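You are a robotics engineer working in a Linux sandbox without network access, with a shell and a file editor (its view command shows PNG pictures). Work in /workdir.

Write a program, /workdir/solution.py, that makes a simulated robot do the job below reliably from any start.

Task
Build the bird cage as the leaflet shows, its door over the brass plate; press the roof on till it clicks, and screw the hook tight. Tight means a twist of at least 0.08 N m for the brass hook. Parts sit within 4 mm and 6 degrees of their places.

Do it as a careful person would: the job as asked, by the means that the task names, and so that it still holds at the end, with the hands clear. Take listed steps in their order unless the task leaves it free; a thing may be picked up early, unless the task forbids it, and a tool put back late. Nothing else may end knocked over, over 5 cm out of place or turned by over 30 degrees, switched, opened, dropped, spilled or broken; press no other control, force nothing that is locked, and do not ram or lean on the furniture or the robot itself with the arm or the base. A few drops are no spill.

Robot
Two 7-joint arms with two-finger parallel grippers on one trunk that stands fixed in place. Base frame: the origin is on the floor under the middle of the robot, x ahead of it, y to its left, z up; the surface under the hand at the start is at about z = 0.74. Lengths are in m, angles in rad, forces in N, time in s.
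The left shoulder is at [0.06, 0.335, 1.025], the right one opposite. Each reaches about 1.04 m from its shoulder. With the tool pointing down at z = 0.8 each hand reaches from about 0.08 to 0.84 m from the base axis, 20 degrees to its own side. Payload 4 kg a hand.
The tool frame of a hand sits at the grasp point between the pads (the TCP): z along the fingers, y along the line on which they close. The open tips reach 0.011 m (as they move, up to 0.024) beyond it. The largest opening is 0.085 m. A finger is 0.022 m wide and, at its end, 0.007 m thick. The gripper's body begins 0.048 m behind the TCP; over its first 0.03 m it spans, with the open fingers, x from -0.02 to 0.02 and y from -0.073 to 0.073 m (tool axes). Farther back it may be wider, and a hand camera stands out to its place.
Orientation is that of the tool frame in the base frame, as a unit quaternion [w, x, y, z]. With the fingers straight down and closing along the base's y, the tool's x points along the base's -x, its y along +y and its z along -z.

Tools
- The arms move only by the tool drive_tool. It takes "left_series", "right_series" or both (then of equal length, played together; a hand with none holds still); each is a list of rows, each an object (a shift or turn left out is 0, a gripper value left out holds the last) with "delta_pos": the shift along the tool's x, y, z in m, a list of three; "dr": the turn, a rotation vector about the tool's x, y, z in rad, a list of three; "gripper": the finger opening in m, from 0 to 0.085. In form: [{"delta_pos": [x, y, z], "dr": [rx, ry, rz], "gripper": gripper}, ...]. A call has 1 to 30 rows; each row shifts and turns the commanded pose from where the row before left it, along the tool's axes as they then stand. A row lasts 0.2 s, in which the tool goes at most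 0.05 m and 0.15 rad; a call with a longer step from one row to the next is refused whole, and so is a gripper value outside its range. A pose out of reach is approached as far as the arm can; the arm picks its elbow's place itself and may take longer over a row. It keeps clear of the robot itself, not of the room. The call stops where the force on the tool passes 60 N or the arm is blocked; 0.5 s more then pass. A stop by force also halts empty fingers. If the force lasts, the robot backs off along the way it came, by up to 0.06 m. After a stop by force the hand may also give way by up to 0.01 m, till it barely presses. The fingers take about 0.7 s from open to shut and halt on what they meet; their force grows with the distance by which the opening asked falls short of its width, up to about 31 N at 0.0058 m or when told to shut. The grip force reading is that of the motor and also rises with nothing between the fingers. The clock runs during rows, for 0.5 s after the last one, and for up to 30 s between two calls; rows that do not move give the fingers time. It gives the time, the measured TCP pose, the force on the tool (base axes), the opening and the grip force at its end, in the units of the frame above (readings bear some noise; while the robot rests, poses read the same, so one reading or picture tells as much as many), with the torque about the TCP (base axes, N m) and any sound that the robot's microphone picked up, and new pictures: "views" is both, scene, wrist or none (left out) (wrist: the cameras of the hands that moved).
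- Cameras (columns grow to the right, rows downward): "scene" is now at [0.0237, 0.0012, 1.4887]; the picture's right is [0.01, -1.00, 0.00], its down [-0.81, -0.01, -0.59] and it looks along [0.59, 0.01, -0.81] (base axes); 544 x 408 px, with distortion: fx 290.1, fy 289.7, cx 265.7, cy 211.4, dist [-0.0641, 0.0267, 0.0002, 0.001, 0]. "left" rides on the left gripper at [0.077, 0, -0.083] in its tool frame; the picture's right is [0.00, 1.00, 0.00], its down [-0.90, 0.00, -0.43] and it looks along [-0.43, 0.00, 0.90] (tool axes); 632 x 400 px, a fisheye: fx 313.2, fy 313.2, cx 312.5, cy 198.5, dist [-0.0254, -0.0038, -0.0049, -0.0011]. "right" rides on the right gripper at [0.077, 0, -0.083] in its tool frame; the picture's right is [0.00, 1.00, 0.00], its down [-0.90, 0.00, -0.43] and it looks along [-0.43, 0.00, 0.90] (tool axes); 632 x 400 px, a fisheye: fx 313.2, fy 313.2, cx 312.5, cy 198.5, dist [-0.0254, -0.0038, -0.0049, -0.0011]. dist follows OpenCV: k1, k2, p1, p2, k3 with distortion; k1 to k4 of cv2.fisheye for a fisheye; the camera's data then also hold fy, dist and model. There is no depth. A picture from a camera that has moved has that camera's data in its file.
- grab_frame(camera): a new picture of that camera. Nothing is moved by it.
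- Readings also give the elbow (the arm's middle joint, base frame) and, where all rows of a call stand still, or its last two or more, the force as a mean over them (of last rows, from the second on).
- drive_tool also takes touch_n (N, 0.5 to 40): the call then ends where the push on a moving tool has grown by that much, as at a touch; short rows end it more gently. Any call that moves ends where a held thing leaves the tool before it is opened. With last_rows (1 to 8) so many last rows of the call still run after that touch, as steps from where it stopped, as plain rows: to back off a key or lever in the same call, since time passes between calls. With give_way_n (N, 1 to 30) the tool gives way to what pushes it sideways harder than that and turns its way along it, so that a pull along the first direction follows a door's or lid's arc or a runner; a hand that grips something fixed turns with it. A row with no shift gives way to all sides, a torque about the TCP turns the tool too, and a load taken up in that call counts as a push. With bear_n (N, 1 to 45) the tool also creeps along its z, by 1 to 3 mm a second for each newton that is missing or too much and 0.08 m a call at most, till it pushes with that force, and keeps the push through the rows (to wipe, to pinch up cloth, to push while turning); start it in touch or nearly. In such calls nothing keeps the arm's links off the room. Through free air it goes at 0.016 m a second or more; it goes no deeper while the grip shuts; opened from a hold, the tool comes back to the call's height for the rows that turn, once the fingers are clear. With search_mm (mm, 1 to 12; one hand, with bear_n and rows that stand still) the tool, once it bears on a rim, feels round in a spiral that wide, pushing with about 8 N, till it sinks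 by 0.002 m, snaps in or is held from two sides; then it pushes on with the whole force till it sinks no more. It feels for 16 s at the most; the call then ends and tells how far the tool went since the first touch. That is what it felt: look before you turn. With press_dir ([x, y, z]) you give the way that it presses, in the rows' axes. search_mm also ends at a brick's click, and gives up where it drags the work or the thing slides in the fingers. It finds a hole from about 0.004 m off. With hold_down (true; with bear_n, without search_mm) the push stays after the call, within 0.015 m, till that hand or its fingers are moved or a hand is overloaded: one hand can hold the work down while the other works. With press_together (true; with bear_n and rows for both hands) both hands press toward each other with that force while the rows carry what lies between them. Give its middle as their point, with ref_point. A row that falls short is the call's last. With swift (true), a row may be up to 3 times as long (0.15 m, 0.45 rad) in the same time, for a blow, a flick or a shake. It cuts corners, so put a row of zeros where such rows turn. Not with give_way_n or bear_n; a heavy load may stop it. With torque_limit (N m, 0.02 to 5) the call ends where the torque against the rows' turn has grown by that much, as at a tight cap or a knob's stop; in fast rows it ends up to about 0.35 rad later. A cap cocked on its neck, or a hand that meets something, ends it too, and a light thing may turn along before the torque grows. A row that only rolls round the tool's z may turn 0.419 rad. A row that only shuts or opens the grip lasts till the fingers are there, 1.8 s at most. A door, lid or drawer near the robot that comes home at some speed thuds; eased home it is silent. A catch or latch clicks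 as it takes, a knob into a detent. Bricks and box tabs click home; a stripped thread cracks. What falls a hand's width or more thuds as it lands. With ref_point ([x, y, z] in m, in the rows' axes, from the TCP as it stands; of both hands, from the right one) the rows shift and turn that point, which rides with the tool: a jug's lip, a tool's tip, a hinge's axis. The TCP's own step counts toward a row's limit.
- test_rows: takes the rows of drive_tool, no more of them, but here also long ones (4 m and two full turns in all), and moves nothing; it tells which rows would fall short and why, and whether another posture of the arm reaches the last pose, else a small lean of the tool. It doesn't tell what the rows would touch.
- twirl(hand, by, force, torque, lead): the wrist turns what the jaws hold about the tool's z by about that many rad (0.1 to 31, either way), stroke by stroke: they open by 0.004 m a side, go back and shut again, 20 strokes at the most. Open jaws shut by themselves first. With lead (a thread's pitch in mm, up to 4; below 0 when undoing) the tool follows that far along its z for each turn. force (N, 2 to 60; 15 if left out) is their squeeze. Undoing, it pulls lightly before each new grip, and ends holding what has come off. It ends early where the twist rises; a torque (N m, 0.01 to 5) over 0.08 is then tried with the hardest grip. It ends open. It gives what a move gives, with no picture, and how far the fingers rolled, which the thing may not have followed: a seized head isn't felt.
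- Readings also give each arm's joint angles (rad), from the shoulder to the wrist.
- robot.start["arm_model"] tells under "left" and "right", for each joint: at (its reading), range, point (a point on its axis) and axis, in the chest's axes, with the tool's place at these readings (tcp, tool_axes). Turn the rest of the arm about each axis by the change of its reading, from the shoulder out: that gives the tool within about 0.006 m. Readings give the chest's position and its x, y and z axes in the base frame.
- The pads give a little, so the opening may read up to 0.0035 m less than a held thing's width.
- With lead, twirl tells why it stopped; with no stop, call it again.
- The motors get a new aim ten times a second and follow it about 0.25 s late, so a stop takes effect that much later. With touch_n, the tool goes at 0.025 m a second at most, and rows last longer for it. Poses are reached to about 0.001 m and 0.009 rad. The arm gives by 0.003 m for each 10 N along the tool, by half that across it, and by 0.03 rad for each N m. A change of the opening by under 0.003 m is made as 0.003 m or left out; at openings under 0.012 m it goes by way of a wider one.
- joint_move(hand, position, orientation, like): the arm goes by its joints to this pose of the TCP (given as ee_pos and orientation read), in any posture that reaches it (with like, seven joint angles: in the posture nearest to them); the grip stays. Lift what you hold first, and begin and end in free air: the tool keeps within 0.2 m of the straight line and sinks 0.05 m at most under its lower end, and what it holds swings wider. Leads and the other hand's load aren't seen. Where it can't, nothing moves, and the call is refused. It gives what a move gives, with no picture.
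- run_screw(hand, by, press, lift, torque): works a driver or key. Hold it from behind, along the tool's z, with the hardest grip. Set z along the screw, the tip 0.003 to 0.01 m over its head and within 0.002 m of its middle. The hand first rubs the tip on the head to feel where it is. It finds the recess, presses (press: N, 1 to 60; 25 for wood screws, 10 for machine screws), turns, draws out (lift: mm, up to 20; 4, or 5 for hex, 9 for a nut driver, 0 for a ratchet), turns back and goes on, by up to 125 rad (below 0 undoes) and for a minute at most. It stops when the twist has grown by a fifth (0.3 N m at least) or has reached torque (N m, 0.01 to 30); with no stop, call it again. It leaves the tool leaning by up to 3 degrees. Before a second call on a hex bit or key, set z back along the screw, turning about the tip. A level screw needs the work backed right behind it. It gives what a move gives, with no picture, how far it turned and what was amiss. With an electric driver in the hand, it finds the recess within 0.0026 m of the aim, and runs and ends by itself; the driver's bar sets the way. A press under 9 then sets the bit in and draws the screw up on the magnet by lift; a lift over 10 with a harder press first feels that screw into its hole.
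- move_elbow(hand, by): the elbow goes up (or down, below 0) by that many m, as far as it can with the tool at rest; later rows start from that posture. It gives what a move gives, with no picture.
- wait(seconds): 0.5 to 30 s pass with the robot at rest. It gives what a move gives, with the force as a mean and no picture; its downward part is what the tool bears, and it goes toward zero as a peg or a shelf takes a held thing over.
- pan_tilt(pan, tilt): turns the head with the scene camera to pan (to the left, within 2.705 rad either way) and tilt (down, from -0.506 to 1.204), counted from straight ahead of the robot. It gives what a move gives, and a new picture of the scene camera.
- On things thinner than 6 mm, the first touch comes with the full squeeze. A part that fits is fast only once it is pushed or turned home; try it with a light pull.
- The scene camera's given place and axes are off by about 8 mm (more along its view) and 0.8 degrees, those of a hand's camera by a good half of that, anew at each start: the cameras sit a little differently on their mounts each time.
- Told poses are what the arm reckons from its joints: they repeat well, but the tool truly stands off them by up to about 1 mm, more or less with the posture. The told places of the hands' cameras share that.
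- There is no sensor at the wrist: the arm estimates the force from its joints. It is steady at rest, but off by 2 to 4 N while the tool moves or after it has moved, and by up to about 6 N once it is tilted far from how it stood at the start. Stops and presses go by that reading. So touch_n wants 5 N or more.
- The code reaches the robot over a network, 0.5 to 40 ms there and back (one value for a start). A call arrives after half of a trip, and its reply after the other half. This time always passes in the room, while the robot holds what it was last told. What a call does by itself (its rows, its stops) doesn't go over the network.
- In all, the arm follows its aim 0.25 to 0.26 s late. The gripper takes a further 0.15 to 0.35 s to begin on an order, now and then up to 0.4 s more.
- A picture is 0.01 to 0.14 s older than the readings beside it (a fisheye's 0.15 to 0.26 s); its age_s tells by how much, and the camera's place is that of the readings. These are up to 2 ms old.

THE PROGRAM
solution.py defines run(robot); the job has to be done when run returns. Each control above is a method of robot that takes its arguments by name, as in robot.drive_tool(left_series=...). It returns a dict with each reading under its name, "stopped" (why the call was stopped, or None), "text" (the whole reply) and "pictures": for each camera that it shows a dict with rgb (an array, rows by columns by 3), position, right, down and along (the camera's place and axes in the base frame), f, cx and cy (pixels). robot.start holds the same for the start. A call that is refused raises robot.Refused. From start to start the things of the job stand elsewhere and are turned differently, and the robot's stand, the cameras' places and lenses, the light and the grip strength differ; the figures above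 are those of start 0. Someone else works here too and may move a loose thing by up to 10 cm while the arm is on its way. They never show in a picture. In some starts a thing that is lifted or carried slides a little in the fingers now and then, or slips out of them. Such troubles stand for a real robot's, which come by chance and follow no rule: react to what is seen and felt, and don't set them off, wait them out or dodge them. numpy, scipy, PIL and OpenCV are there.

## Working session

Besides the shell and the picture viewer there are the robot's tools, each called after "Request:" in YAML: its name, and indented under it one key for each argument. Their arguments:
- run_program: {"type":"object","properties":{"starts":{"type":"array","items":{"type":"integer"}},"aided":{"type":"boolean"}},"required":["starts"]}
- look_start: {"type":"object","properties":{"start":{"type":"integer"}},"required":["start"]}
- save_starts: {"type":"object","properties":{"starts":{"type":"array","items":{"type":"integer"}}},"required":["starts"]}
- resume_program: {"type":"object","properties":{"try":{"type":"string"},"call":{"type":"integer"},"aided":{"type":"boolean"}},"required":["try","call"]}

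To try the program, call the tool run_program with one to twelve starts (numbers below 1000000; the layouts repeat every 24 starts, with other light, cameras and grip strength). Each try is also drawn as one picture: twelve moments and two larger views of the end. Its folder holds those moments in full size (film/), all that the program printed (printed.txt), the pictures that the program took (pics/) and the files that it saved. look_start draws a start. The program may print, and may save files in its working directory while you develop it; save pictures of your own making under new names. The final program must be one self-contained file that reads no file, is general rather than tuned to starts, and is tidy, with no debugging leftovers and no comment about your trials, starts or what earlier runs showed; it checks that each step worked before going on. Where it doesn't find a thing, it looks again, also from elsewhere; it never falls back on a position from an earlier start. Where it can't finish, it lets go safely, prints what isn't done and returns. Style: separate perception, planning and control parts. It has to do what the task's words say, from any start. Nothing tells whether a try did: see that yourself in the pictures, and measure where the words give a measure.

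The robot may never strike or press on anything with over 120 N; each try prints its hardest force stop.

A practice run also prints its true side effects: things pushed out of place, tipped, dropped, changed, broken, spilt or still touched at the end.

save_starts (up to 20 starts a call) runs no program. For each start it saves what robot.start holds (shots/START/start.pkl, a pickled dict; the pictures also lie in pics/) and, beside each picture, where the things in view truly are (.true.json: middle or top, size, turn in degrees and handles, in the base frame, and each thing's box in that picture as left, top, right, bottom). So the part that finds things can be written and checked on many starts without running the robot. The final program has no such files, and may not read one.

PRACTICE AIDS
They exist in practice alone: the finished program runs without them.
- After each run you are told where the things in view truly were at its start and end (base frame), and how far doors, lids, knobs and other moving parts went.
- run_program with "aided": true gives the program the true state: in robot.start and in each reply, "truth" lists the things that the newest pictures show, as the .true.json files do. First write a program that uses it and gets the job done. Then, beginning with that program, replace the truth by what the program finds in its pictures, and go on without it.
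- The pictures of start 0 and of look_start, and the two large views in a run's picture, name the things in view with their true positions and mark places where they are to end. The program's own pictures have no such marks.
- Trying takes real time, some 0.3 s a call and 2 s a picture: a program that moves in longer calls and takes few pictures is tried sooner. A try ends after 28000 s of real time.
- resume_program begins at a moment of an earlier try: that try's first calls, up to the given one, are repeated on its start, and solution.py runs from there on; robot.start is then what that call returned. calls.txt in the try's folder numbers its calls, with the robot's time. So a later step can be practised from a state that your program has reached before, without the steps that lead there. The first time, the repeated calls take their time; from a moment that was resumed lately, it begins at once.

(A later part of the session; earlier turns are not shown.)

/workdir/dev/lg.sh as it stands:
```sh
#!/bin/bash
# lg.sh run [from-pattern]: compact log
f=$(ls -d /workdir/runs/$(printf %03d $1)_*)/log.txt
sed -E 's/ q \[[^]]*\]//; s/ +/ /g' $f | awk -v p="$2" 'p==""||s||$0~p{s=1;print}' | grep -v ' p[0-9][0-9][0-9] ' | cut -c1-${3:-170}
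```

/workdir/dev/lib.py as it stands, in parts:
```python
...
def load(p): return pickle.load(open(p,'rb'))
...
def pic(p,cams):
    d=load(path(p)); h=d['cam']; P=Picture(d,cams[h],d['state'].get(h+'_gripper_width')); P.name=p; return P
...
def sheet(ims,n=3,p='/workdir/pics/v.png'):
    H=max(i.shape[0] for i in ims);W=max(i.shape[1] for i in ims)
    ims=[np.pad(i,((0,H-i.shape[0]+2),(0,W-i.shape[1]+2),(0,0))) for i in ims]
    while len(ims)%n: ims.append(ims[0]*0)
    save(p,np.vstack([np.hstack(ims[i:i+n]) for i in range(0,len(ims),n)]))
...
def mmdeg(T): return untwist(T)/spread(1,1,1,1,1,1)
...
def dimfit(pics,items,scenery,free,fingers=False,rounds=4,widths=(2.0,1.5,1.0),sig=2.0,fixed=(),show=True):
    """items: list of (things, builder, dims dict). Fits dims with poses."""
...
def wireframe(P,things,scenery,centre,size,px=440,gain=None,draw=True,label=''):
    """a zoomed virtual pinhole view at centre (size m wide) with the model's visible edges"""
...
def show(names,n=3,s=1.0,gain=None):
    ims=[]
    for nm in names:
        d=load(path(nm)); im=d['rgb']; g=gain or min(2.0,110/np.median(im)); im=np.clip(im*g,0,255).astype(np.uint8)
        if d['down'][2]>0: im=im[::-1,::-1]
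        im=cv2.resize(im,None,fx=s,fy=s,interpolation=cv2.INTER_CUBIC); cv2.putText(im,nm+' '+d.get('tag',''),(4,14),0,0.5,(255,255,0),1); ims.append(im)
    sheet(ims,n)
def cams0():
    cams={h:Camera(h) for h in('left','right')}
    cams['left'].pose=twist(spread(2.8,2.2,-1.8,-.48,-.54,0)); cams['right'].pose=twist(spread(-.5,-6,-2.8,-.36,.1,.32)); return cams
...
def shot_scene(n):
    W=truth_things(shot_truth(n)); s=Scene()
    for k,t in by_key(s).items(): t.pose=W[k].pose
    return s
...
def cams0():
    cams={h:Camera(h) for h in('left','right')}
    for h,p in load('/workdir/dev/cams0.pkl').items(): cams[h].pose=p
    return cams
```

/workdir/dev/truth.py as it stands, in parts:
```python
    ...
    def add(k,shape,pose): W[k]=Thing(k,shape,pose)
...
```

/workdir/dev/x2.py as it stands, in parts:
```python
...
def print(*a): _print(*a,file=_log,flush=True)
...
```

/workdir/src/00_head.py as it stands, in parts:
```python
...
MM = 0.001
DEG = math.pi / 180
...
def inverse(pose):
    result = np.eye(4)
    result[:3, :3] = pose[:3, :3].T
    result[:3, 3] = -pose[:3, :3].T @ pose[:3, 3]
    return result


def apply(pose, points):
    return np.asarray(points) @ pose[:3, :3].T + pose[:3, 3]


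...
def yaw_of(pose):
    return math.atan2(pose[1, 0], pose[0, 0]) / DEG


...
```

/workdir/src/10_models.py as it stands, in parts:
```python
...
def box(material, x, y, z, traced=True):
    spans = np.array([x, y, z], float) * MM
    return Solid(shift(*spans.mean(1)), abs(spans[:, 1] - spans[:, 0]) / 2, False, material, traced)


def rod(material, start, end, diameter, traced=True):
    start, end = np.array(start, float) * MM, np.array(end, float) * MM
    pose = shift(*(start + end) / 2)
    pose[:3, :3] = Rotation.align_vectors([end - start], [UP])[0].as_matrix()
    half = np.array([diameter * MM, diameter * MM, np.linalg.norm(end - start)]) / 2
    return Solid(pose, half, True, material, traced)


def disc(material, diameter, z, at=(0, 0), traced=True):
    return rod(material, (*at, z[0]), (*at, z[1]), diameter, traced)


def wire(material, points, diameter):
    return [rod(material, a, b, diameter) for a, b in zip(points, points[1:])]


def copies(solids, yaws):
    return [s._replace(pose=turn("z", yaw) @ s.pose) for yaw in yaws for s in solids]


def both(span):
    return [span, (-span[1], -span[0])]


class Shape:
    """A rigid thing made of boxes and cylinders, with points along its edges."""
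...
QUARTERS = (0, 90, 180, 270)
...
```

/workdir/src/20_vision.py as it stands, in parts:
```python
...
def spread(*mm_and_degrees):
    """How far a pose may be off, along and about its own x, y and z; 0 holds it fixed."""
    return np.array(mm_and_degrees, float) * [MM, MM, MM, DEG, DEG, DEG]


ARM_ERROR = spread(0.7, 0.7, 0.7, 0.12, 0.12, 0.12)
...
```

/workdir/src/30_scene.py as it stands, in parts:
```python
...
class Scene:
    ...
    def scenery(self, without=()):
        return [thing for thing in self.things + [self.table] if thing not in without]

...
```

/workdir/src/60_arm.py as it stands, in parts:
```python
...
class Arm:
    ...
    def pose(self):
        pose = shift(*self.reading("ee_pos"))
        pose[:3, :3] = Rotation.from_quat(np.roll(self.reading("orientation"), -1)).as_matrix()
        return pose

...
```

```bash
cd /workdir && cat dev/lib.py dev/f10.py; dev/lg.sh 14 'sliding door' 220 | tail -60
```

```text
import glob,pickle,sys,os
for _f in sorted(glob.glob('/workdir/src/*.py')): exec(compile(open(_f).read(),_f,'exec'))
np.set_printoptions(suppress=True,precision=2,linewidth=170)
def load(p): return pickle.load(open(p,'rb'))
def path(p):
    if p.endswith('.pkl'): return p
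    r,n=p.split('/'); return glob.glob(f'/workdir/runs/{int(r):03d}_*/{n}.pkl')[0]
def pic(p,cams):
    d=load(path(p)); h=d['cam']; P=Picture(d,cams[h],d['state'].get(h+'_gripper_width')); P.name=p; return P
def save(p,im): cv2.imwrite(p,np.ascontiguousarray(im[:,:,::-1]))
def sheet(ims,n=3,p='/workdir/pics/v.png'):
    H=max(i.shape[0] for i in ims);W=max(i.shape[1] for i in ims)
    ims=[np.pad(i,((0,H-i.shape[0]+2),(0,W-i.shape[1]+2),(0,0))) for i in ims]
    while len(ims)%n: ims.append(ims[0]*0)
    save(p,np.vstack([np.hstack(ims[i:i+n]) for i in range(0,len(ims),n)]))
def overlay(fit,P,s=2,crop=None,size=None,only=None):
    tr=[(t,f) for t,f in zip(fit.traces,fit.found) if t.picture is P]
    im=P.data['rgb']; g=min(2.0,110/np.median(im)); im=np.clip(im*g,0,255).astype(np.uint8)
    x0=y0=0
    if crop:
        px=np.vstack([t.pixels for t,f in tr if only is None or t.thing in only] or [np.array([[0,0],[631,399]])]); lo=np.maximum(px.min(0)-12,0).astype(int); hi=(px.max(0)+12).astype(int)
        x0,y0=lo; im=im[y0:hi[1],x0:hi[0]]; s=min(size/max(im.shape[:2]),6)
    im=cv2.resize(im,None,fx=s,fy=s,interpolation=cv2.INTER_CUBIC)
    for t,f in tr:
        px=(P.project(apply(t.thing.pose,t.points))[0]-(x0,y0)+0.5)*s-0.5
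        for p,ok in zip(px,f): cv2.circle(im,(int(p[0]*16),int(p[1]*16)),16,(0,255,0) if ok else (255,0,0),-1,cv2.LINE_AA,4)
    return im[::-1,::-1].copy() if P.pads is not None else im
def mmdeg(T): return untwist(T)/spread(1,1,1,1,1,1)
def grid(P,T,w,h,px=500,step=10,o2=(0,0),plane='xy',off=0,label='',gain=None):
    """rectified view of a plane of pose T (mm)"""
    res=w/px; U,V=np.meshgrid(o2[0]-w/2+np.arange(px)*res,o2[1]+h/2-np.arange(int(h/res))*res)
    L=np.full(U.shape+(3,),float(off)); L[...,'xyz'.index(plane[0])]=U; L[...,'xyz'.index(plane[1])]=V
    im=P.sample(P.project(apply(T,L*MM))[0]); im=np.clip(im*(gain or min(2.5,120/np.median(im))),0,255).astype(np.uint8); H=im.shape[0]
    us=np.arange(np.ceil((o2[0]-w/2)/step),(o2[0]+w/2)/step)*step; vs=np.arange(np.ceil((o2[1]-h/2)/step),(o2[1]+h/2)/step)*step
    k=max(1,int(np.ceil(30*res/step)))
    for u in us:
        X=int(round((u-o2[0]+w/2)/res))
        if round(u/step)%k==0: cv2.putText(im,'%d'%u,(X-10,H-4),0,0.36,(255,255,0),1)
        for v in vs: cv2.drawMarker(im,(X,int(round((h/2-(v-o2[1]))/res))),(0,255,255),cv2.MARKER_CROSS,4,1)
    for v in vs: cv2.putText(im,'%d'%v,(1,int(round((h/2-(v-o2[1]))/res))+4),0,0.36,(255,255,0),1)
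    cv2.putText(im,label,(40,14),0,0.5,(255,255,255),1)
    return im

from scipy.spatial import cKDTree
def dimfit(pics,items,scenery,free,fingers=False,rounds=4,widths=(2.0,1.5,1.0),sig=2.0,fixed=(),show=True):
    """items: list of (things, builder, dims dict). Fits dims with poses."""
    targets=[t for th,_,_ in items for t in th]
    fit=Fit(pics,targets,scenery,free,fingers)
    keys=[(i,k) for i,(_,_,d) in enumerate(items) for k in d if k not in fixed]
    d0={ik:items[ik[0]][2][ik[1]] for ik in keys}
    for r in range(rounds):
        for th,b,d in items:
            s=b(**d)
            for t in th: t.shape=s
        band=widths if r<rounds-2 else (1.0,0.8,0.7)
        fit._trace(math.ceil(3*band[0]))
        pert={ik:items[ik[0]][1](**{**items[ik[0]][2],ik[1]:items[ik[0]][2][ik[1]]+1e-5}) for ik in keys}
        JD=[]
        for tr in fit.traces:
            J=np.zeros((len(tr.points),len(keys)))
            if tr.thing in targets:
                eye=apply(inverse(tr.thing.pose),tr.picture.view[:3,3]); E=tr.thing.shape.edges(eye)[0]
                idx=cKDTree(E).query(tr.points)[1]; g=tr.linearise()[2]@tr.thing.pose[:3,:3]
                for j,ik in enumerate(keys):
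                    if tr.thing in items[ik[0]][0]:
                        E2=pert[ik].edges(eye)[0]
                        if len(E2)!=len(E): continue
                        J[:,j]=(((E2-E)[idx]/1e-5)*g).sum(1)
            JD.append(J)
        JD=np.vstack(JD)*sig
        ev=np.vstack([t.evidence for t in fit.traces]); pl=np.vstack([t.places for t in fit.traces])
        x0=np.array([(items[i][2][k]-d0[i,k])/sig for i,k in keys]); x=x0.copy(); n=len(fit.state)
        for w in np.repeat(band,2):
            off,rows=fit._linearise(); off=off+JD@(x-x0); A=np.c_[rows,JD]
            ms=pl-off[:,None]; W=ev*np.exp(-0.5*(ms/w)**2); best=np.arange(len(A)),W.argmax(1); m,wt=ms[best],W[best]
            H=A.T@(A*wt[:,None])+np.eye(A.shape[1]); st=np.r_[fit.state,x]; st=st+np.linalg.solve(H,A.T@(wt*m)-st)
            fit._set(st[:n]); x=st[n:]
        for (i,k),v in zip(keys,x): items[i][2][k]=d0[i,k]+v*sig
    sd=np.sqrt(np.diag(np.linalg.inv(H)))[n:]*sig
    for th,b,d in items:
        s=b(**d)
        for t in th: t.shape=s
    if show: print(' '.join(f'{k}={items[i][2][k]:.1f}({s:.1f})' for (i,k),s in zip(keys,sd)),' rms',np.sqrt((wt*m*m).sum()/wt.sum()).round(2))
    return fit.refine((1.0,0.8))
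def wireframe(P,things,scenery,centre,size,px=440,gain=None,draw=True,label=''):
    """a zoomed virtual pinhole view at centre (size m wide) with the model's visible edges"""
    eye=P.view[:3,3]; z=unit(np.array(centre)-eye); x=unit(np.cross(z,UP if abs(z[2])<.97 else [1,0,0])); y=np.cross(z,x); D=np.linalg.norm(centre-eye)
    U,V=np.meshgrid(*[(np.arange(px)-px/2)*size/px]*2)
    im=P.sample(P.project(np.array(centre)+U[...,None]*x+V[...,None]*y)[0]); im=np.clip(im*(gain or min(3,115/np.median(im))),0,255).astype(np.uint8)
    for t in things if draw else []:
        s=Shape(t.shape.solids,size/MM/70); pts=apply(t.pose,s.edges(apply(inverse(t.pose),eye))[0]); r=pts-eye
        uv=np.c_[r@x,r@y]/(r@z)[:,None]*D*px/size+px/2; k=((uv>0)&(uv<px)).all(1); r,uv=r[k],uv[k]
        if not len(r): continue
        dep=first_hits(list({*scenery,t}),eye,unit(r))[0]
        for p in uv[dep>np.linalg.norm(r,axis=1)-0.0004]: cv2.circle(im,(int(p[0]*16),int(p[1]*16)),10,(0,255,255),-1,cv2.LINE_AA,4)
    cv2.putText(im,label or P.name,(4,14),0,0.45,(255,255,0),1)
    return im
def show(names,n=3,s=1.0,gain=None):
    ims=[]
    for nm in names:
        d=load(path(nm)); im=d['rgb']; g=gain or min(2.0,110/np.median(im)); im=np.clip(im*g,0,255).astype(np.uint8)
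        if d['down'][2]>0: im=im[::-1,::-1]
        im=cv2.resize(im,None,fx=s,fy=s,interpolation=cv2.INTER_CUBIC); cv2.putText(im,nm+' '+d.get('tag',''),(4,14),0,0.5,(255,255,0),1); ims.append(im)
    sheet(ims,n)
def cams0():
    cams={h:Camera(h) for h in('left','right')}
    cams['left'].pose=twist(spread(2.8,2.2,-1.8,-.48,-.54,0)); cams['right'].pose=twist(spread(-.5,-6,-2.8,-.36,.1,.32)); return cams
def toolpose(nm,h):
    s=load(path(nm))['state']; T=shift(*s[h+'_ee_pos']); T[:3,:3]=Rotation.from_quat(np.roll(s[h+'_orientation'],-1)).as_matrix(); return T
def scene_at(nm,cams=None):
    """Scene with the poses believed when the picture was taken"""
    s=Scene(); d=load(path(nm))
    for t in s.things: t.pose=d['things'][t.name]
    return s
exec(open('/workdir/dev/truth.py').read())
def by_key(s): return dict(frame=s.frame, pan=s.pan, rack=s.rack, front=s.front, side1=s.sides[0], side2=s.sides[1], back=s.back, cup1=s.cups[0], cup2=s.cups[1], perch=s.perch, pholder=s.perch_holder, door=s.door, dholder=s.door_holder, roof=s.roof, hook=s.hook)
def shot_scene(n):
    W=truth_things(shot_truth(n)); s=Scene()
    for k,t in by_key(s).items(): t.pose=W[k].pose
    return s
def shot_pic(n,h):
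    st=load(f'/workdir/shots/{n}/start.pkl'); cam=Camera(h); P=Picture(st['pictures'][h],cam,st.get(h+'_gripper_width')); P.name=f's{n}{h[0]}'
    if h!='scene': Fit([P],[],[],{cam:MOUNT_ERROR},True).search(40).search(24).search(10).refine()
    return P
def material_samples(P,s,out):
    pts=np.vstack([apply(t.pose,t.shape.cloud) for t in s.things]+[np.c_[np.random.rand(3000,2)*(.6,1.1)+(.44,-.57),np.full(3000,.74)]]); eye=P.view[:3,3]
    pts=pts+np.random.randn(*pts.shape)*.004; px,ins=P.project(pts); pts,px=pts[ins],px[ins]; r=unit(pts-eye)
    sc=s.scenery()+([Thing('h',P.pads,P.tool)] if P.pads else [])
    d,m,_=first_hits(sc,eye,r); ok=np.ones(len(r),bool); a=unit(np.cross(r,[.3,.2,1])); b=np.cross(r,a)
    for v in(a,-a,b,-b): ok&=first_hits(sc,eye,unit(r+v*1.8/313))[1]==m
    T=P.tones(P.sample(px[None])[0])
    for k,i in MATERIAL.items():
        if (ok&(m==i)).sum()>8: out.setdefault(k,[]).append((P.name,T[ok&(m==i)]))
def cams0():
    cams={h:Camera(h) for h in('left','right')}
    for h,p in load('/workdir/dev/cams0.pkl').items(): cams[h].pose=p
    return cams
exec(open('/workdir/dev/lib.py').read())
import inspect
def dd(f): return {k:v.default for k,v in inspect.signature(f).parameters.items()}
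cams=cams0()
def frame(b=107.5,bz=10,fz=18,so=106,si=71.7,sz=29,pi=91.1,po=104,ch=86.2,g0=91.4,g1=98.7,top=178.5,pin=97.6,pd=6.2,px=106.5,pw=30,px2=100,ci=86.2,pz=.5):
    return Shape([box("wood", (-b, b), (-b, b), (0, bz)),box("wood", (-80, 80), (-80, 80), (bz, fz),False),
     box("brass", (-px, -px2), (-pw, pw), (15, sz+pz))]
    + copies([box("wood", (si, so), (-so, si), (bz, sz)),
              box("wood", (pi, po), (pi, po), (sz, top)),
              box("wood", (ch, pi), (g1, po), (sz, top)),
              box("wood", (g1, po), (ch, pi), (sz, top)),
              box("wood", (ci, g0), (ci, g0), (sz, top)),
              disc("brass", pd, (top, 186), (pin, pin))], (0, 90, 180, 270)), spacing=4.01)
def side(w=90,st=80,t=3,top=148,tr=136,m0=78,m1=85,br=10,cw=11,ci=7.5,cd=17,c0=64,c1=68,c2=82):
    rails = [box("bamboo", (-w, w), (-t, t), (tr, top)),box("bamboo", (-st, st), (-t, t), (m0, m1)),box("bamboo", (-st, st), (-t, t), (0, br))]
    stiles = [box("bamboo", x, (-t, t), (0, tr)) for x in both((st, w))]
    bars = [rod("bamboo", (x, 0, 10), (x, 0, 136), 3, traced=False) for x in BARS]
    return Shape(rails+stiles+bars+[box("wood", (-cw, cw), (t, cd), (c0, c1))]+ [box("wood", x, (t, cd), (c1, c2)) for x in both((ci, cw))],3.01)
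if __name__=='__main__':
    s=scene_at('11/p028'); F=s.frame; F.pose=upright(.615,-.02,.74,0); G=s.sides[0]; G.pose=grille_seat(F.pose,90)@shift(z=.002)
    early=[pic(n,cams) for n in '3/frame0 3/frame1 4/post0 4/post1 4/post2 4/post3 4/post4 3/pan0 3/rack0 3/roof0'.split()+['10/p%03d'%i for i in range(1,7)]+['11/p%03d'%i for i in range(1,7)]]
    F.shape=frame(); DF=dd(frame); s0=scene_at('11/p006')
    free={cams['left']:spread(.3,.3,.3,.1,.1,.1),cams['right']:spread(.3,.3,.3,.1,.1,.1),F:spread(.5,.5,0,0,0,.2),**{p:ARM_ERROR for p in early}}
    fit=dimfit(early,[([F],frame,DF)],s0.scenery([s0.frame]),free,rounds=5,fixed=('fz',))
    print(F.pose[:3,3]*1000,{h:mmdeg(c.pose) for h,c in cams.items()},np.mean([(p.told@p.pose)[:3,3]-p.told[:3,3] for p in early],0)*1000)
    ps=[pic(n,cams) for n in('11/p026','11/p027','11/p029','13/p007','12/p003')]
    G.shape=side(); DG=dd(side); hand=Thing('h',hand_shape(.014),toolpose('11/p026','left'))
    fit=dimfit(ps[:2],[([G],side,DG),([F],lambda **k:F.shape,{})],s.scenery()+[hand],{G:spread(1,1,2,.3,.3,.3),**{p:ARM_ERROR for p in ps[:2]}},fixed=('t','top')); print(mmdeg(inverse(grille_seat(F.pose,90))@G.pose),[mmdeg(p.pose) for p in ps[:2]])
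    ims=[]
    for P,c,sz in[(ps[1],(-88,-95,175),.05),(ps[1],(88,-95,175),.05),(ps[1],(-80,-95,30),.07),(ps[1],(0,-90,100),.06),(early[11],(-106,0,20),.1),(ps[1],(0,-100,25),.1)]:
        ims+=[wireframe(P,[F,G] if P in ps else [F],[],apply(F.pose,np.array(c)*MM),sz,400,draw=d) for d in(0,1)]
    sheet(ims,4)
== install ['sliding door']
 #394 l joint 0 [0.3298, 0.3801, 1.1401] F [0.3, -0.4, 1.3] [0.06, 0.1, -0.11] w 0.0141 ey 0.33 t 722.7
== take ['sliding door']
 #395 r joint 0 [0.4543, -0.299, 1.0301] F [1.3, -0.7, 1.1] [-0.03, 0.41, -0.02] w 0.0853 ey -0.30 t 730.7
 #396 r drive 1 [0.4543, -0.299, 1.0302] F [1.3, -0.6, 1.1] [-0.07, 0.41, -0.04] w 0.03 ey -0.30 t 732.2
 FIT door holder:0.80 | door holder [ 0.7 -1.7 0. 0. 0. -0.1] n 145
 FIT sliding door:0.73 | sliding door [ 0.5 -0.4 0. 0.8 0. -0. ] n 43
 FIT hook:0.70 | hook [ 0. 0. 0. 0.1 0. -0.2] n 29
 #399 r drive 4 [0.4416, -0.3005, 0.8854] F [1.4, -0.1, 1.1] [-0.34, 0.51, -0.17] w 0.0296 ey -0.23 t 734.8
 FIT door holder:0.78 | door holder [0.2 0.4 0. 0. 0. 0.2] n 218
 FIT sliding door:0.62 | sliding door [-0.8 -0.4 0. -0.5 0. -0.2] n 79
 FIT hook:0.78 | hook [-0.7 0. 0. -0.1 0. -0.5] n 59
 #402 r drive 1 [0.4421, -0.3001, 0.876] F [1.2, -0.8, 1.7] [-0.16, 0.39, -0.13] w 0.0296 ey -0.23 t 736.7
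 #403 r drive 9 {'touch_n': 9} [0.4519, -0.2996, 0.838] F [0.5, -1.0, 1.5] [-0.16, 0.43, -0.13] w 0.0296 ey -0.23 t 739.0
 #404 r drive 1 [0.4518, -0.2996, 0.838] F [0.5, -1.2, 1.4] [-0.11, 0.44, -0.12] w 0.0141 ey -0.23 t 740.3
 #405 r drive 12 [0.4524, -0.3006, 1.0159] F [0.1, -1.0, 0.7] [-0.03, 0.39, 0.05] w 0.0141 ey -0.29 t 743.4
 #406 l joint 0 [0.4974, 0.1331, 1.03] F [2.5, 2.0, 3.0] [-0.03, 0.02, -0.26] w 0.0141 ey 0.34 t 753.3
 #407 l drive 4 [0.5083, 0.0915, 0.9345] F [2.4, 2.0, 3.6] [0.18, 0.17, -0.27] w 0.0853 ey 0.32 t 754.8
 #408 r drive 10 [0.4933, -0.0201, 1.0153] F [0.3, -1.7, 1.6] [0.06, 0.28, 0.06] w 0.0141 ey -0.12 t 757.3
 #409 r drive 5 [0.4923, -0.0185, 0.9483] F [-10.1, -3.4, 27.0] [0.06, 0.06, -0.11] w 0.0101 ey -0.10 t 758.8
 FIT sliding door:0.13/0.52 cage frame:0.78/0.67 front grille:0.81/0.60 | sliding door [ 1.8 0.1 0.9 0.1 -2. -0.5] front grille [-0.4 0.1 0.1 0. 0. 0. ] n 773
 BRING [-2.03 -0.74 25.62 -1.23 0.55 0.55]
 #414 r drive 6 [0.4909, -0.0177, 0.9435] F [-0.6, -2.2, 7.2] [-0.05, 0.44, -0.12] w 0.0107 ey -0.10 t 763.8
 >> stops so far: 1, the hardest at 70 N | stopped in row 6 (right hand): the force on the tool passed its limit at 70 N (the readings are from after the stop); the commanded pose is now the measured one
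 >> stops so far: 1, the hardest at 70 N
 >> stops so far: 1, the hardest at 70 N
 FIT sliding door:0.11/0.44 cage frame:0.73/0.67 front grille:0.55/0.59 | sliding door [ 2.2 -0.1 0.2 -0.8 -0.5 -1.3] front grille [-0.4 -0. 0. -0.1 0. 0. ] n 697
 BRING [-0.42 2.12 22.3 0.88 -0.77 0.9 ]
 #419 r drive 5 [0.4921, -0.0161, 0.9423] F [-13.6, -6.2, 45.5] [-0.98, -0.34, -0.3] w 0.0107 ey -0.09 t 768.5
 >> stops so far: 1, the hardest at 70 N
 >> stops so far: 1, the hardest at 70 N
 >> stops so far: 1, the hardest at 70 N
 FIT sliding door:0.29/0.29 cage frame:0.70/0.73 front grille:0.75/0.60 | sliding door [ 1.7 0.2 4.3 -0.2 0.8 -0.9] front grille [ 0. 0.1 0. -0. 0. 0. ] n 630
TROUBLE the sliding door is not seen in the hand
TROUBLE the sliding door is not seen in the hand
```

```bash
cd /workdir && ls runs/014_start0 | tail -40; ls runs/014_start0/f*.jpg | tail -8; cat > /tmp/a.py <<'E'
exec(open('/workdir/dev/lib.py').read())
import glob
fs=sorted(glob.glob('/workdir/runs/014_start0/p*.pkl'))[-8:]
print(fs)
show(['14/'+f.split('/')[-1][:-4] for f in fs],n=2,s=1.2)
E
python3 /tmp/a.py
```

```text
p078.pkl
p079.pkl
p080.pkl
p081.pkl
p082.pkl
p083.pkl
p084.pkl
p085.pkl
p086.pkl
p087.pkl
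p088.pkl
p089.pkl
p090.pkl
p091.pkl
p092.pkl
p093.pkl
p094.pkl
p095.pkl
p096.pkl
p097.pkl
p098.pkl
p099.pkl
p100.pkl
p101.pkl
p102.pkl
p103.pkl
p104.pkl
pics
printed.txt
solution.py
state_023.pkl
state_067.pkl
state_132.pkl
state_172.pkl
state_225.pkl
state_270.pkl
state_310.pkl
state_356.pkl
state_393.pkl
state_423.pkl
runs/014_start0/f097_p097.jpg
runs/014_start0/f098_p097.jpg
runs/014_start0/f099_p098.jpg
runs/014_start0/f100_p098.jpg
runs/014_start0/f101_p098.jpg
runs/014_start0/f102_p100.jpg
runs/014_start0/f103_p102.jpg
runs/014_start0/f104_p104.jpg
['/workdir/runs/014_start0/p097.pkl', '/workdir/runs/014_start0/p098.pkl', '/workdir/runs/014_start0/p099.pkl', '/workdir/runs/014_start0/p100.pkl', '/workdir/runs/014_start0/p101.pkl', '/workdir/runs/014_start0/p102.pkl', '/workdir/runs/014_start0/p103.pkl', '/workdir/runs/014_start0/p104.pkl']
```

View /workdir/pics/v.png

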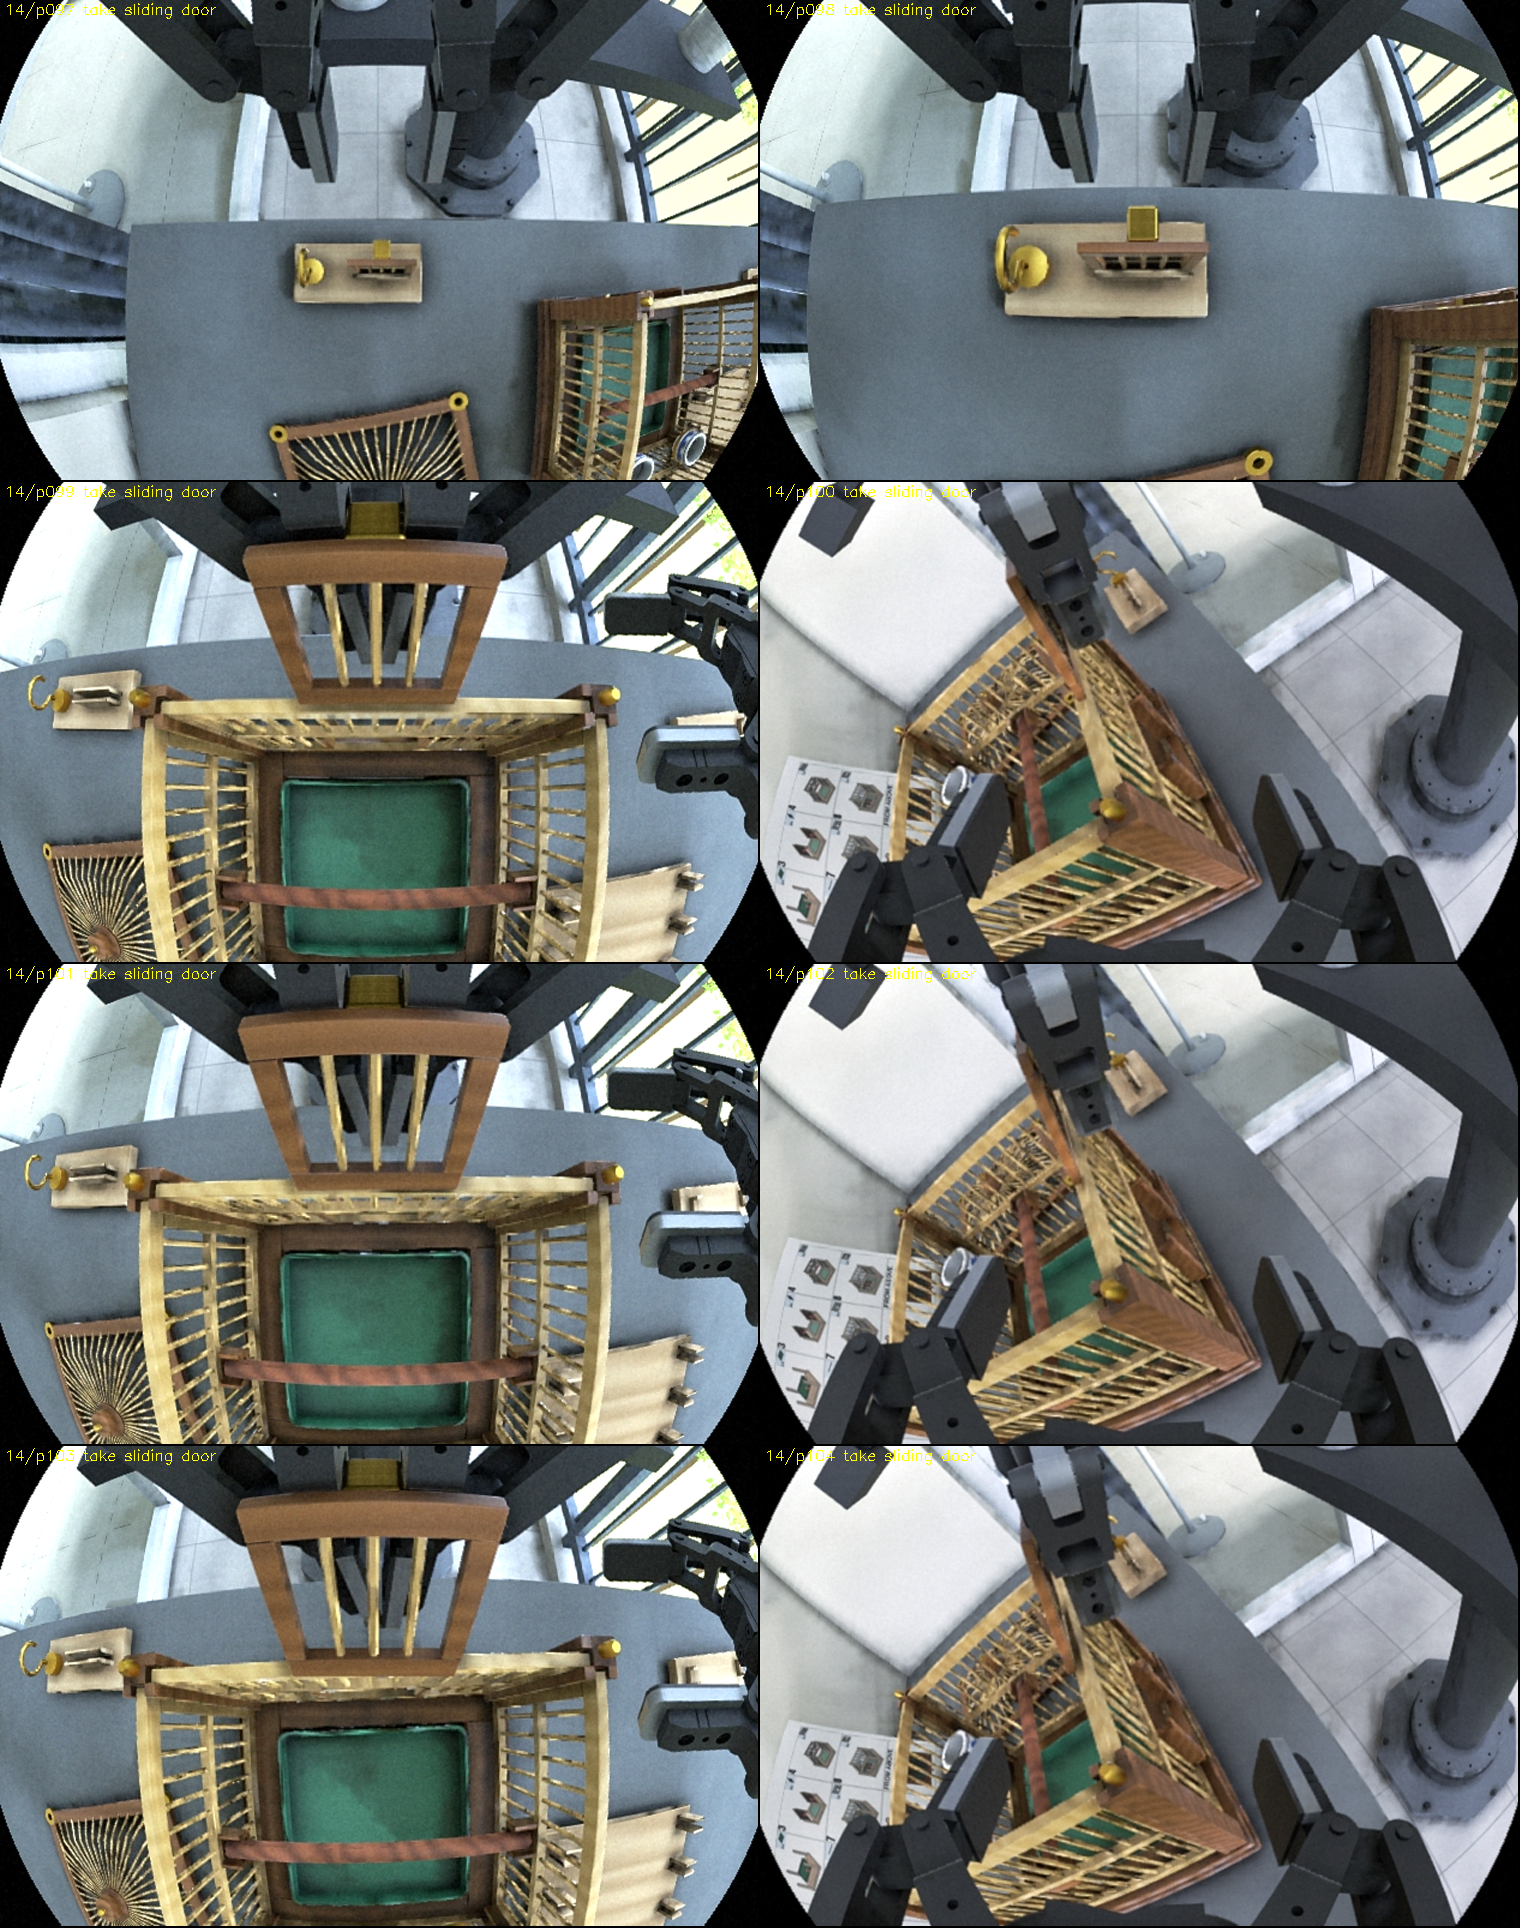

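```bash
cd /workdir && python3 - <<'E'
import json
seen=set()
for s in (0,1):
  for c in ('scene','left','right'):
    for t in json.load(open(f'shots/{s}/pics/000_{c}.true.json'))['things']:
        if t['name'] in seen: continue
        seen.add(t['name']); print({k:v for k,v in t.items() if k!='box'})
E
cat > /tmp/a.py <<'E'
exec(open('/workdir/dev/lib.py').read())
import glob
show(['7/d%d'%i for i in range(0,11)]+['8/p%03d'%i for i in range(7,11)],n=3,s=0.9)
E
python3 /tmp/a.py
```

```text
{'name': 'side grille', 'centre': [0.72, 0.22, 0.832], 'size': [0.18, 0.02, 0.148], 'yaw': -92.0, 'tilt': 0, 'foot_top_z': [0.758, 0.906]}
{'name': 'back grille', 'centre': [0.844, 0.216, 0.832], 'size': [0.18, 0.047, 0.148], 'yaw': -92.0, 'tilt': 0, 'foot_top_z': [0.758, 0.906]}
{'name': 'front grille', 'centre': [0.659, 0.222, 0.832], 'size': [0.18, 0.016, 0.148], 'yaw': -92.0, 'tilt': 0, 'foot_top_z': [0.758, 0.906]}
{'name': 'sliding door', 'centre': [0.466, -0.299, 0.794], 'size': [0.058, 0.022, 0.072], 'yaw': -90.0, 'tilt': 1, 'foot_top_z': [0.758, 0.83]}
{'name': 'floor pan', 'centre': [0.557, 0.195, 0.751], 'size': [0.14, 0.14, 0.022], 'yaw': -89.0, 'tilt': 0, 'foot_top_z': [0.74, 0.762]}
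{'name': 'wooden perch', 'centre': [0.511, 0.378, 0.772], 'size': [0.18, 0.012, 0.012], 'yaw': -86.0, 'tilt': 0, 'foot_top_z': [0.766, 0.778]}
{'name': 'seed cup', 'centre': [0.48, -0.171, 0.755], 'size': [0.037, 0.037, 0.031], 'yaw': -105.0, 'tilt': 0, 'foot_top_z': [0.74, 0.771]}
{'name': 'cage roof', 'centre': [0.728, -0.295, 0.771], 'size': [0.216, 0.216, 0.063], 'yaw': -78.0, 'tilt': 0, 'foot_top_z': [0.74, 0.803]}
{'name': 'brass hook', 'centre': [0.476, -0.369, 0.79], 'size': [0.038, 0.026, 0.063], 'yaw': 0.0, 'tilt': 0, 'foot_top_z': [0.758, 0.821]}
{'name': 'door holder', 'centre': [0.475, -0.324, 0.761], 'size': [0.13, 0.06, 0.042], 'yaw': -90.0, 'tilt': 0, 'foot_top_z': [0.74, 0.782]}
{'name': 'perch holder', 'centre': [0.511, 0.378, 0.757], 'size': [0.16, 0.044, 0.034], 'yaw': -86.0, 'tilt': 0, 'foot_top_z': [0.74, 0.774]}
{'name': 'cage frame', 'centre': [0.615, -0.02, 0.834], 'size': [0.216, 0.216, 0.189], 'yaw': -90.0, 'tilt': 0, 'foot_top_z': [0.74, 0.929]}
{'name': 'grille holder', 'centre': [0.763, 0.239, 0.765], 'size': [0.2, 0.2, 0.05], 'yaw': -88.0, 'tilt': 0, 'foot_top_z': [0.74, 0.79]}
```

View /workdir/pics/v.png

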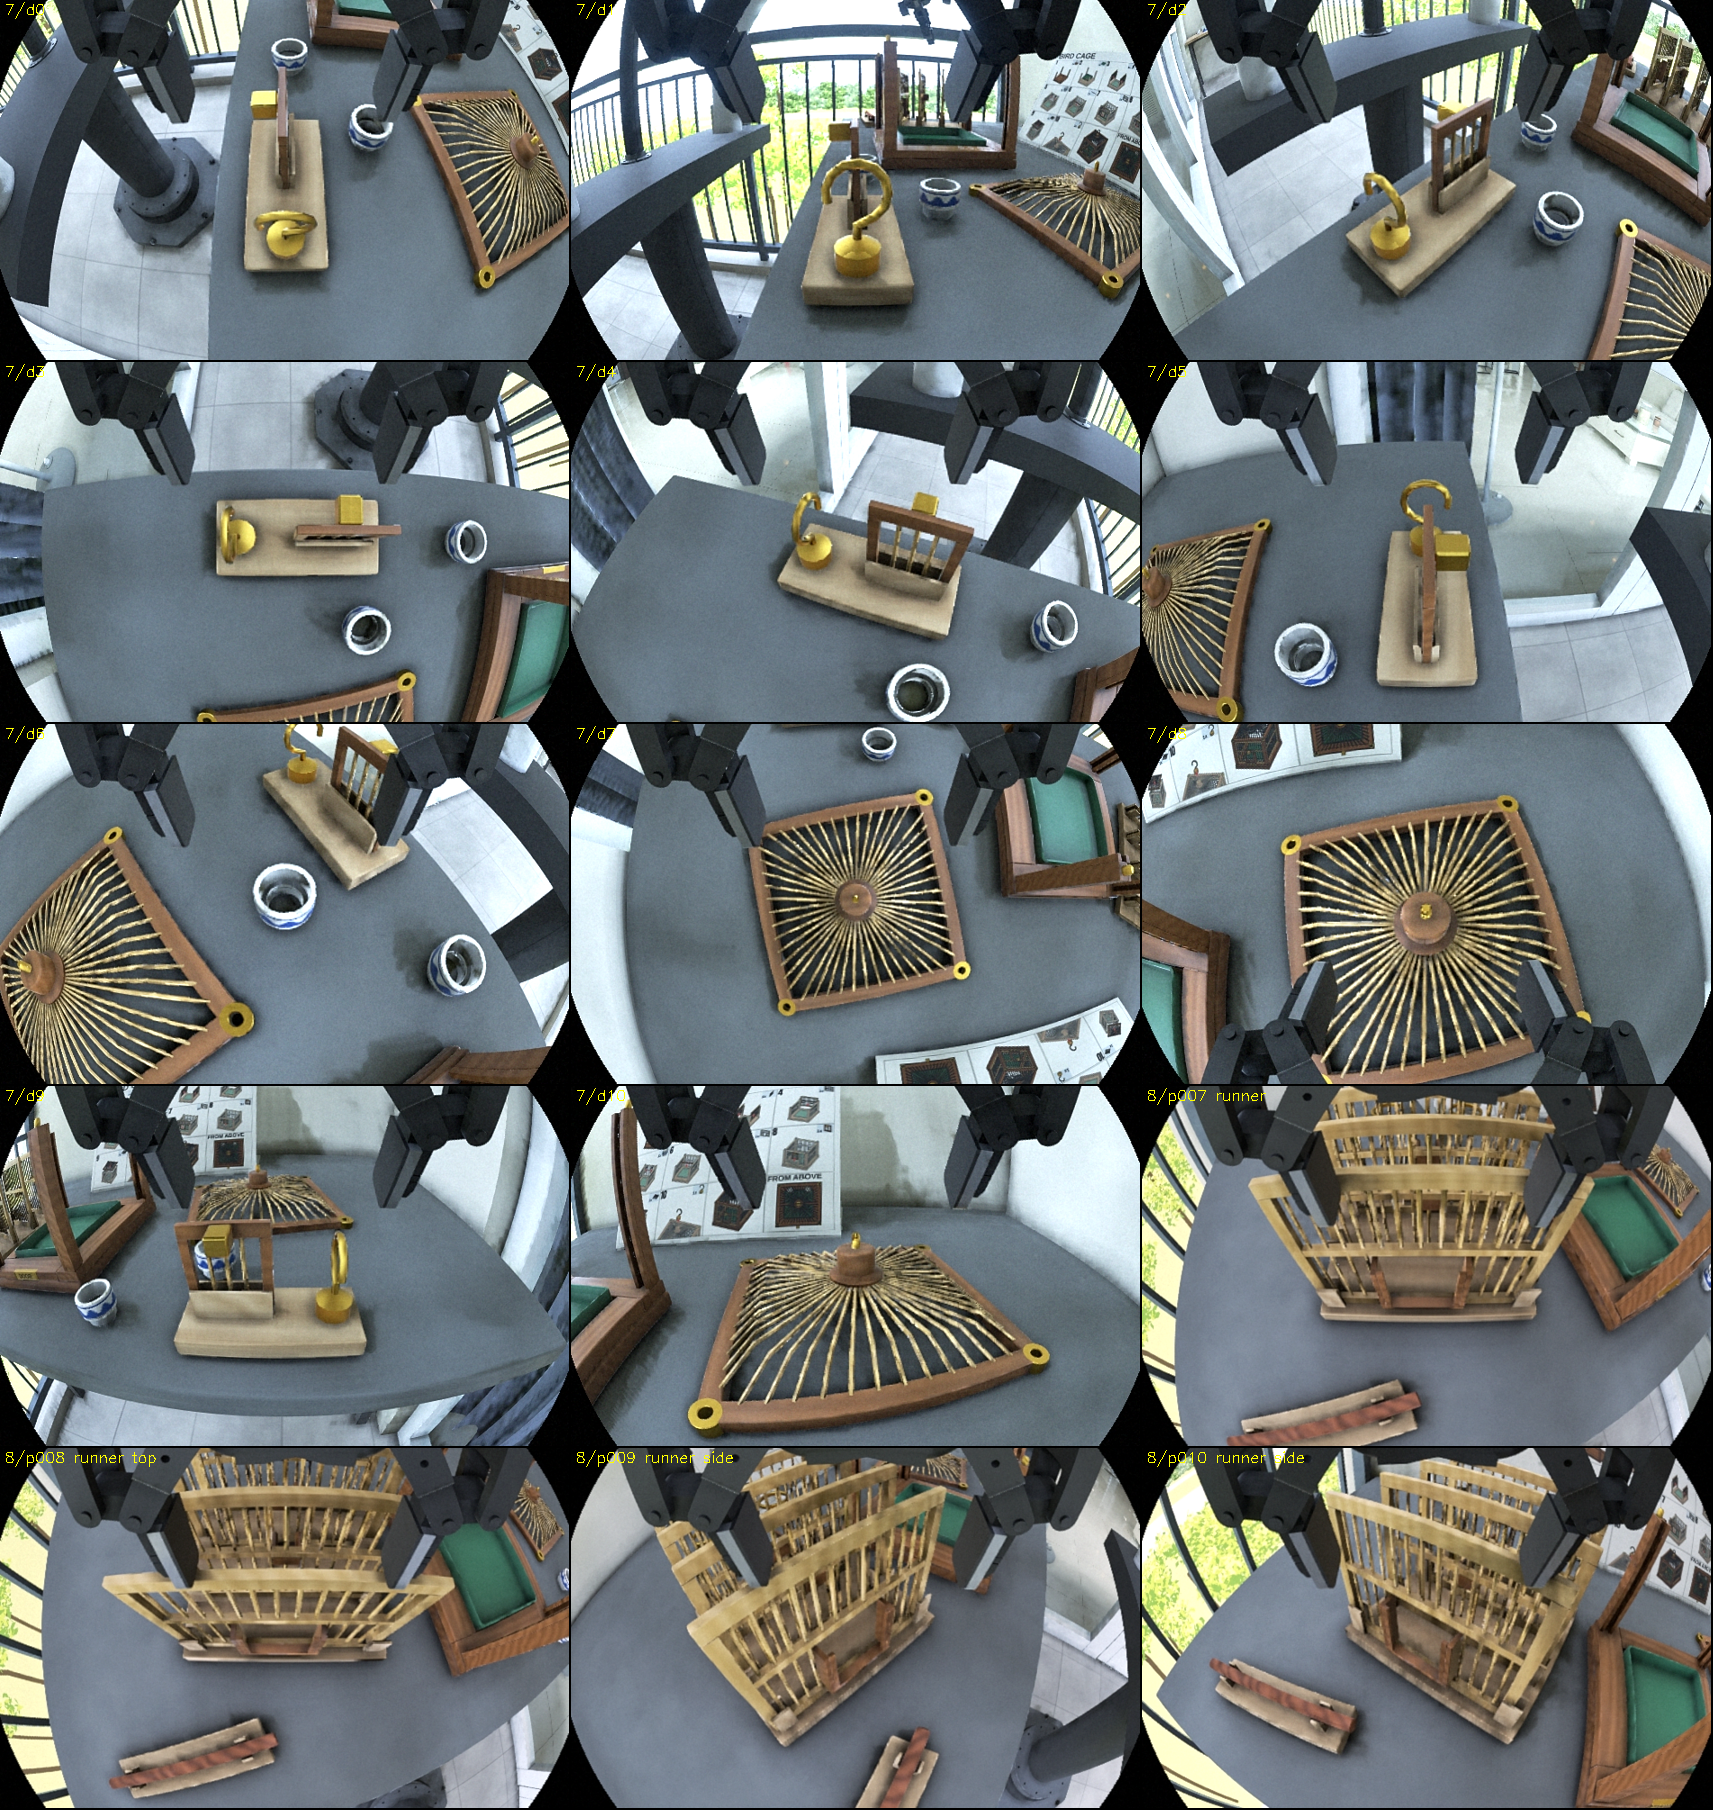

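```bash
cd /workdir && cat > dev/f11.py <<'E'
exec(open('/workdir/dev/lib.py').read())
import inspect
def dd(f): return {k:v.default for k,v in inspect.signature(f).parameters.items()}
cams=cams0()
def door(w=29,t=2,top=72,r0=61,st=22,b=8,kw=7,kd=20,k0=55,k1=69,bx=11):
    return Shape([box("wood", (-w, w), (-t, t), (r0, top)), box("wood", (-st, st), (-t, t), (0, b)),
              box("brass", (-kw, kw), (-kd, -t), (k0, k1))]
             + [box("wood", x, (-t, t), (0, r0)) for x in both((st, w))]
             + [rod("bamboo", (x, 0, b), (x, 0, r0), 3) for x in (-bx, 0, bx)], spacing=2.01)
def holder(a=65,b=30,h=18,x0=-54,x1=4,y0=3,y1=7,top=42):
    return Shape([box("pine", (-a, a), (-b, b), (0, h))]+ [box("pine", (x0, x1), y, (h, top)) for y in both((y0, y1))],3.01)
def hook(d=26,h=14,r=16,cz=45,w=4.5,neck=25,cx=0):
    return Shape([disc("brass", d, (0, h))]
             + wire("brass", [(0, 0, h), (0, 0, neck)]
                    + [(cx+r * math.cos(a * DEG), 0, cz + r * math.sin(a * DEG)) for a in range(-60, 211, 30)], w),2.01)
def roof(fd=39,f0=30,f1=35,hd=27,h1=52,sd=5.5,s1=63,ri=90,ro=104,rh=9,ed=21,eh=10,hole=9,pin=97.6):
    return Shape([disc("wood", fd, (f0, f1)), disc("wood", hd, (f1, h1)), disc("brass", sd, (h1, s1))]
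             + copies([box("wood", (ri, ro), (-90, 90), (0, rh)),
                       disc("brass", ed, (0, eh), (pin, pin)),
                       disc("hollow", hole, (eh-1, eh+.05), (pin, pin))]
                      + [rod("bamboo", (17, y / 5, 31), (92, y, 11), 3, traced=False) for y in np.arange(-6, 7) * 14.5],
                      QUARTERS),3.01)
def cup(fd=30,fh=11,d=37,b1=27,top=31,hd=30):
    return Shape([disc("china", fd, (0, fh)), disc("blue", d, (fh, b1)),
             disc("china", d, (b1, top)), disc("hollow", hd, (top-1, top+.05))], spacing=2.01)
if __name__=='__main__':
    s=shot_scene(0); ps=[pic('7/d%d'%i,cams) for i in range(11)]
    it={'door':([s.door],door,dd(door)),'holder':([s.door_holder],holder,dd(holder)),'hook':([s.hook],hook,dd(hook)),'roof':([s.roof],roof,dd(roof)),'cup':(s.cups,cup,dd(cup))}
    free={s.door:spread(1,1,.2,1,.2,1),s.door_holder:spread(1,1,0,0,0,1),s.hook:spread(1,1,.2,0,0,3),s.roof:spread(1,1,0,0,0,1),**{c:spread(1,1,0,0,0,0) for c in s.cups},**{p:ARM_ERROR for p in ps},cams['right']:spread(.3,.3,.3,.1,.1,.1)}
    fit=dimfit(ps,list(it.values()),s.scenery([s.pan,s.rack,s.front,s.back,*s.sides]),free,rounds=6)
    print({t.name:(np.round(t.pose[:3,3]*1000,1),round(yaw_of(t.pose),1)) for t in free if isinstance(t,Thing)})
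    print(mmdeg(inverse(s.door_holder.pose)@s.door.pose),mmdeg(inverse(s.door_holder.pose)@s.hook.pose))
    ims=[]
    D=s.door.pose; H=s.hook.pose; R=s.roof.pose
    for i,T,c,sz in[(9,D,(0,0,40),.1),(5,D,(0,0,50),.09),(4,D,(0,0,40),.1),(1,H,(0,0,30),.08),(10,R,(0,0,45),.07),(10,R,(97,-97,5),.05),(6,s.cups[0].pose,(0,0,15),.06),(9,s.cups[0].pose,(0,0,15),.06)]:
        ims+=[wireframe(ps[i],[s.door,s.door_holder,s.hook,s.roof,*s.cups],[],apply(T,np.array(c)*MM),sz,400,draw=d) for d in(0,1)]
    sheet(ims,4)
E
python3 dev/f11.py
```

```text
w=28.8(0.1) t=2.4(0.0) top=70.5(0.2) r0=61.1(0.3) st=22.2(0.1) b=8.0(2.0) kw=6.7(0.1) kd=18.9(0.1) k0=58.5(0.3) k1=69.3(0.3) bx=11.0(0.1) a=64.6(0.1) b=29.6(0.1) h=15.9(0.1) x0=-53.2(0.2) x1=3.1(0.2) y0=4.5(0.1) y1=6.9(0.1) top=40.5(0.1) d=25.8(0.1) h=11.7(0.2) r=16.1(0.1) cz=43.1(0.2) w=4.9(0.1) neck=25.1(0.5) cx=-0.2(0.1) fd=39.3(0.3) f0=30.0(0.9) f1=35.0(0.2) hd=27.4(0.3) h1=50.7(0.2) sd=5.6(0.3) s1=63.0(2.0) ri=89.2(0.1) ro=103.6(0.1) rh=8.7(0.1) ed=20.4(0.1) eh=8.8(0.1) hole=8.3(0.2) pin=97.5(0.1) fd=26.7(0.2) fh=15.3(0.1) d=36.9(0.1) b1=27.5(0.1) top=29.4(0.1) hd=30.1(0.1)  rms 0.34
{'sliding door': (array([ 474.7, -299.5,  758. ]), -89.9), 'door holder': (array([ 474.7, -324.5,  740. ]), -89.9), 'hook': (array([ 474.8, -369.5,  757.6]), 0.0), 'roof': (array([ 726.8, -296. ,  740. ]), -78.3), 'first seed cup': (array([ 479.2, -171.5,  740. ]), -105.0), 'second seed cup': (array([ 549.9, -269.8,  740. ]), -101.0)}
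[-25.04   0.06  17.98   1.23  -0.07   0.04] [45.02  0.02 17.57  0.    0.   89.9 ]
```

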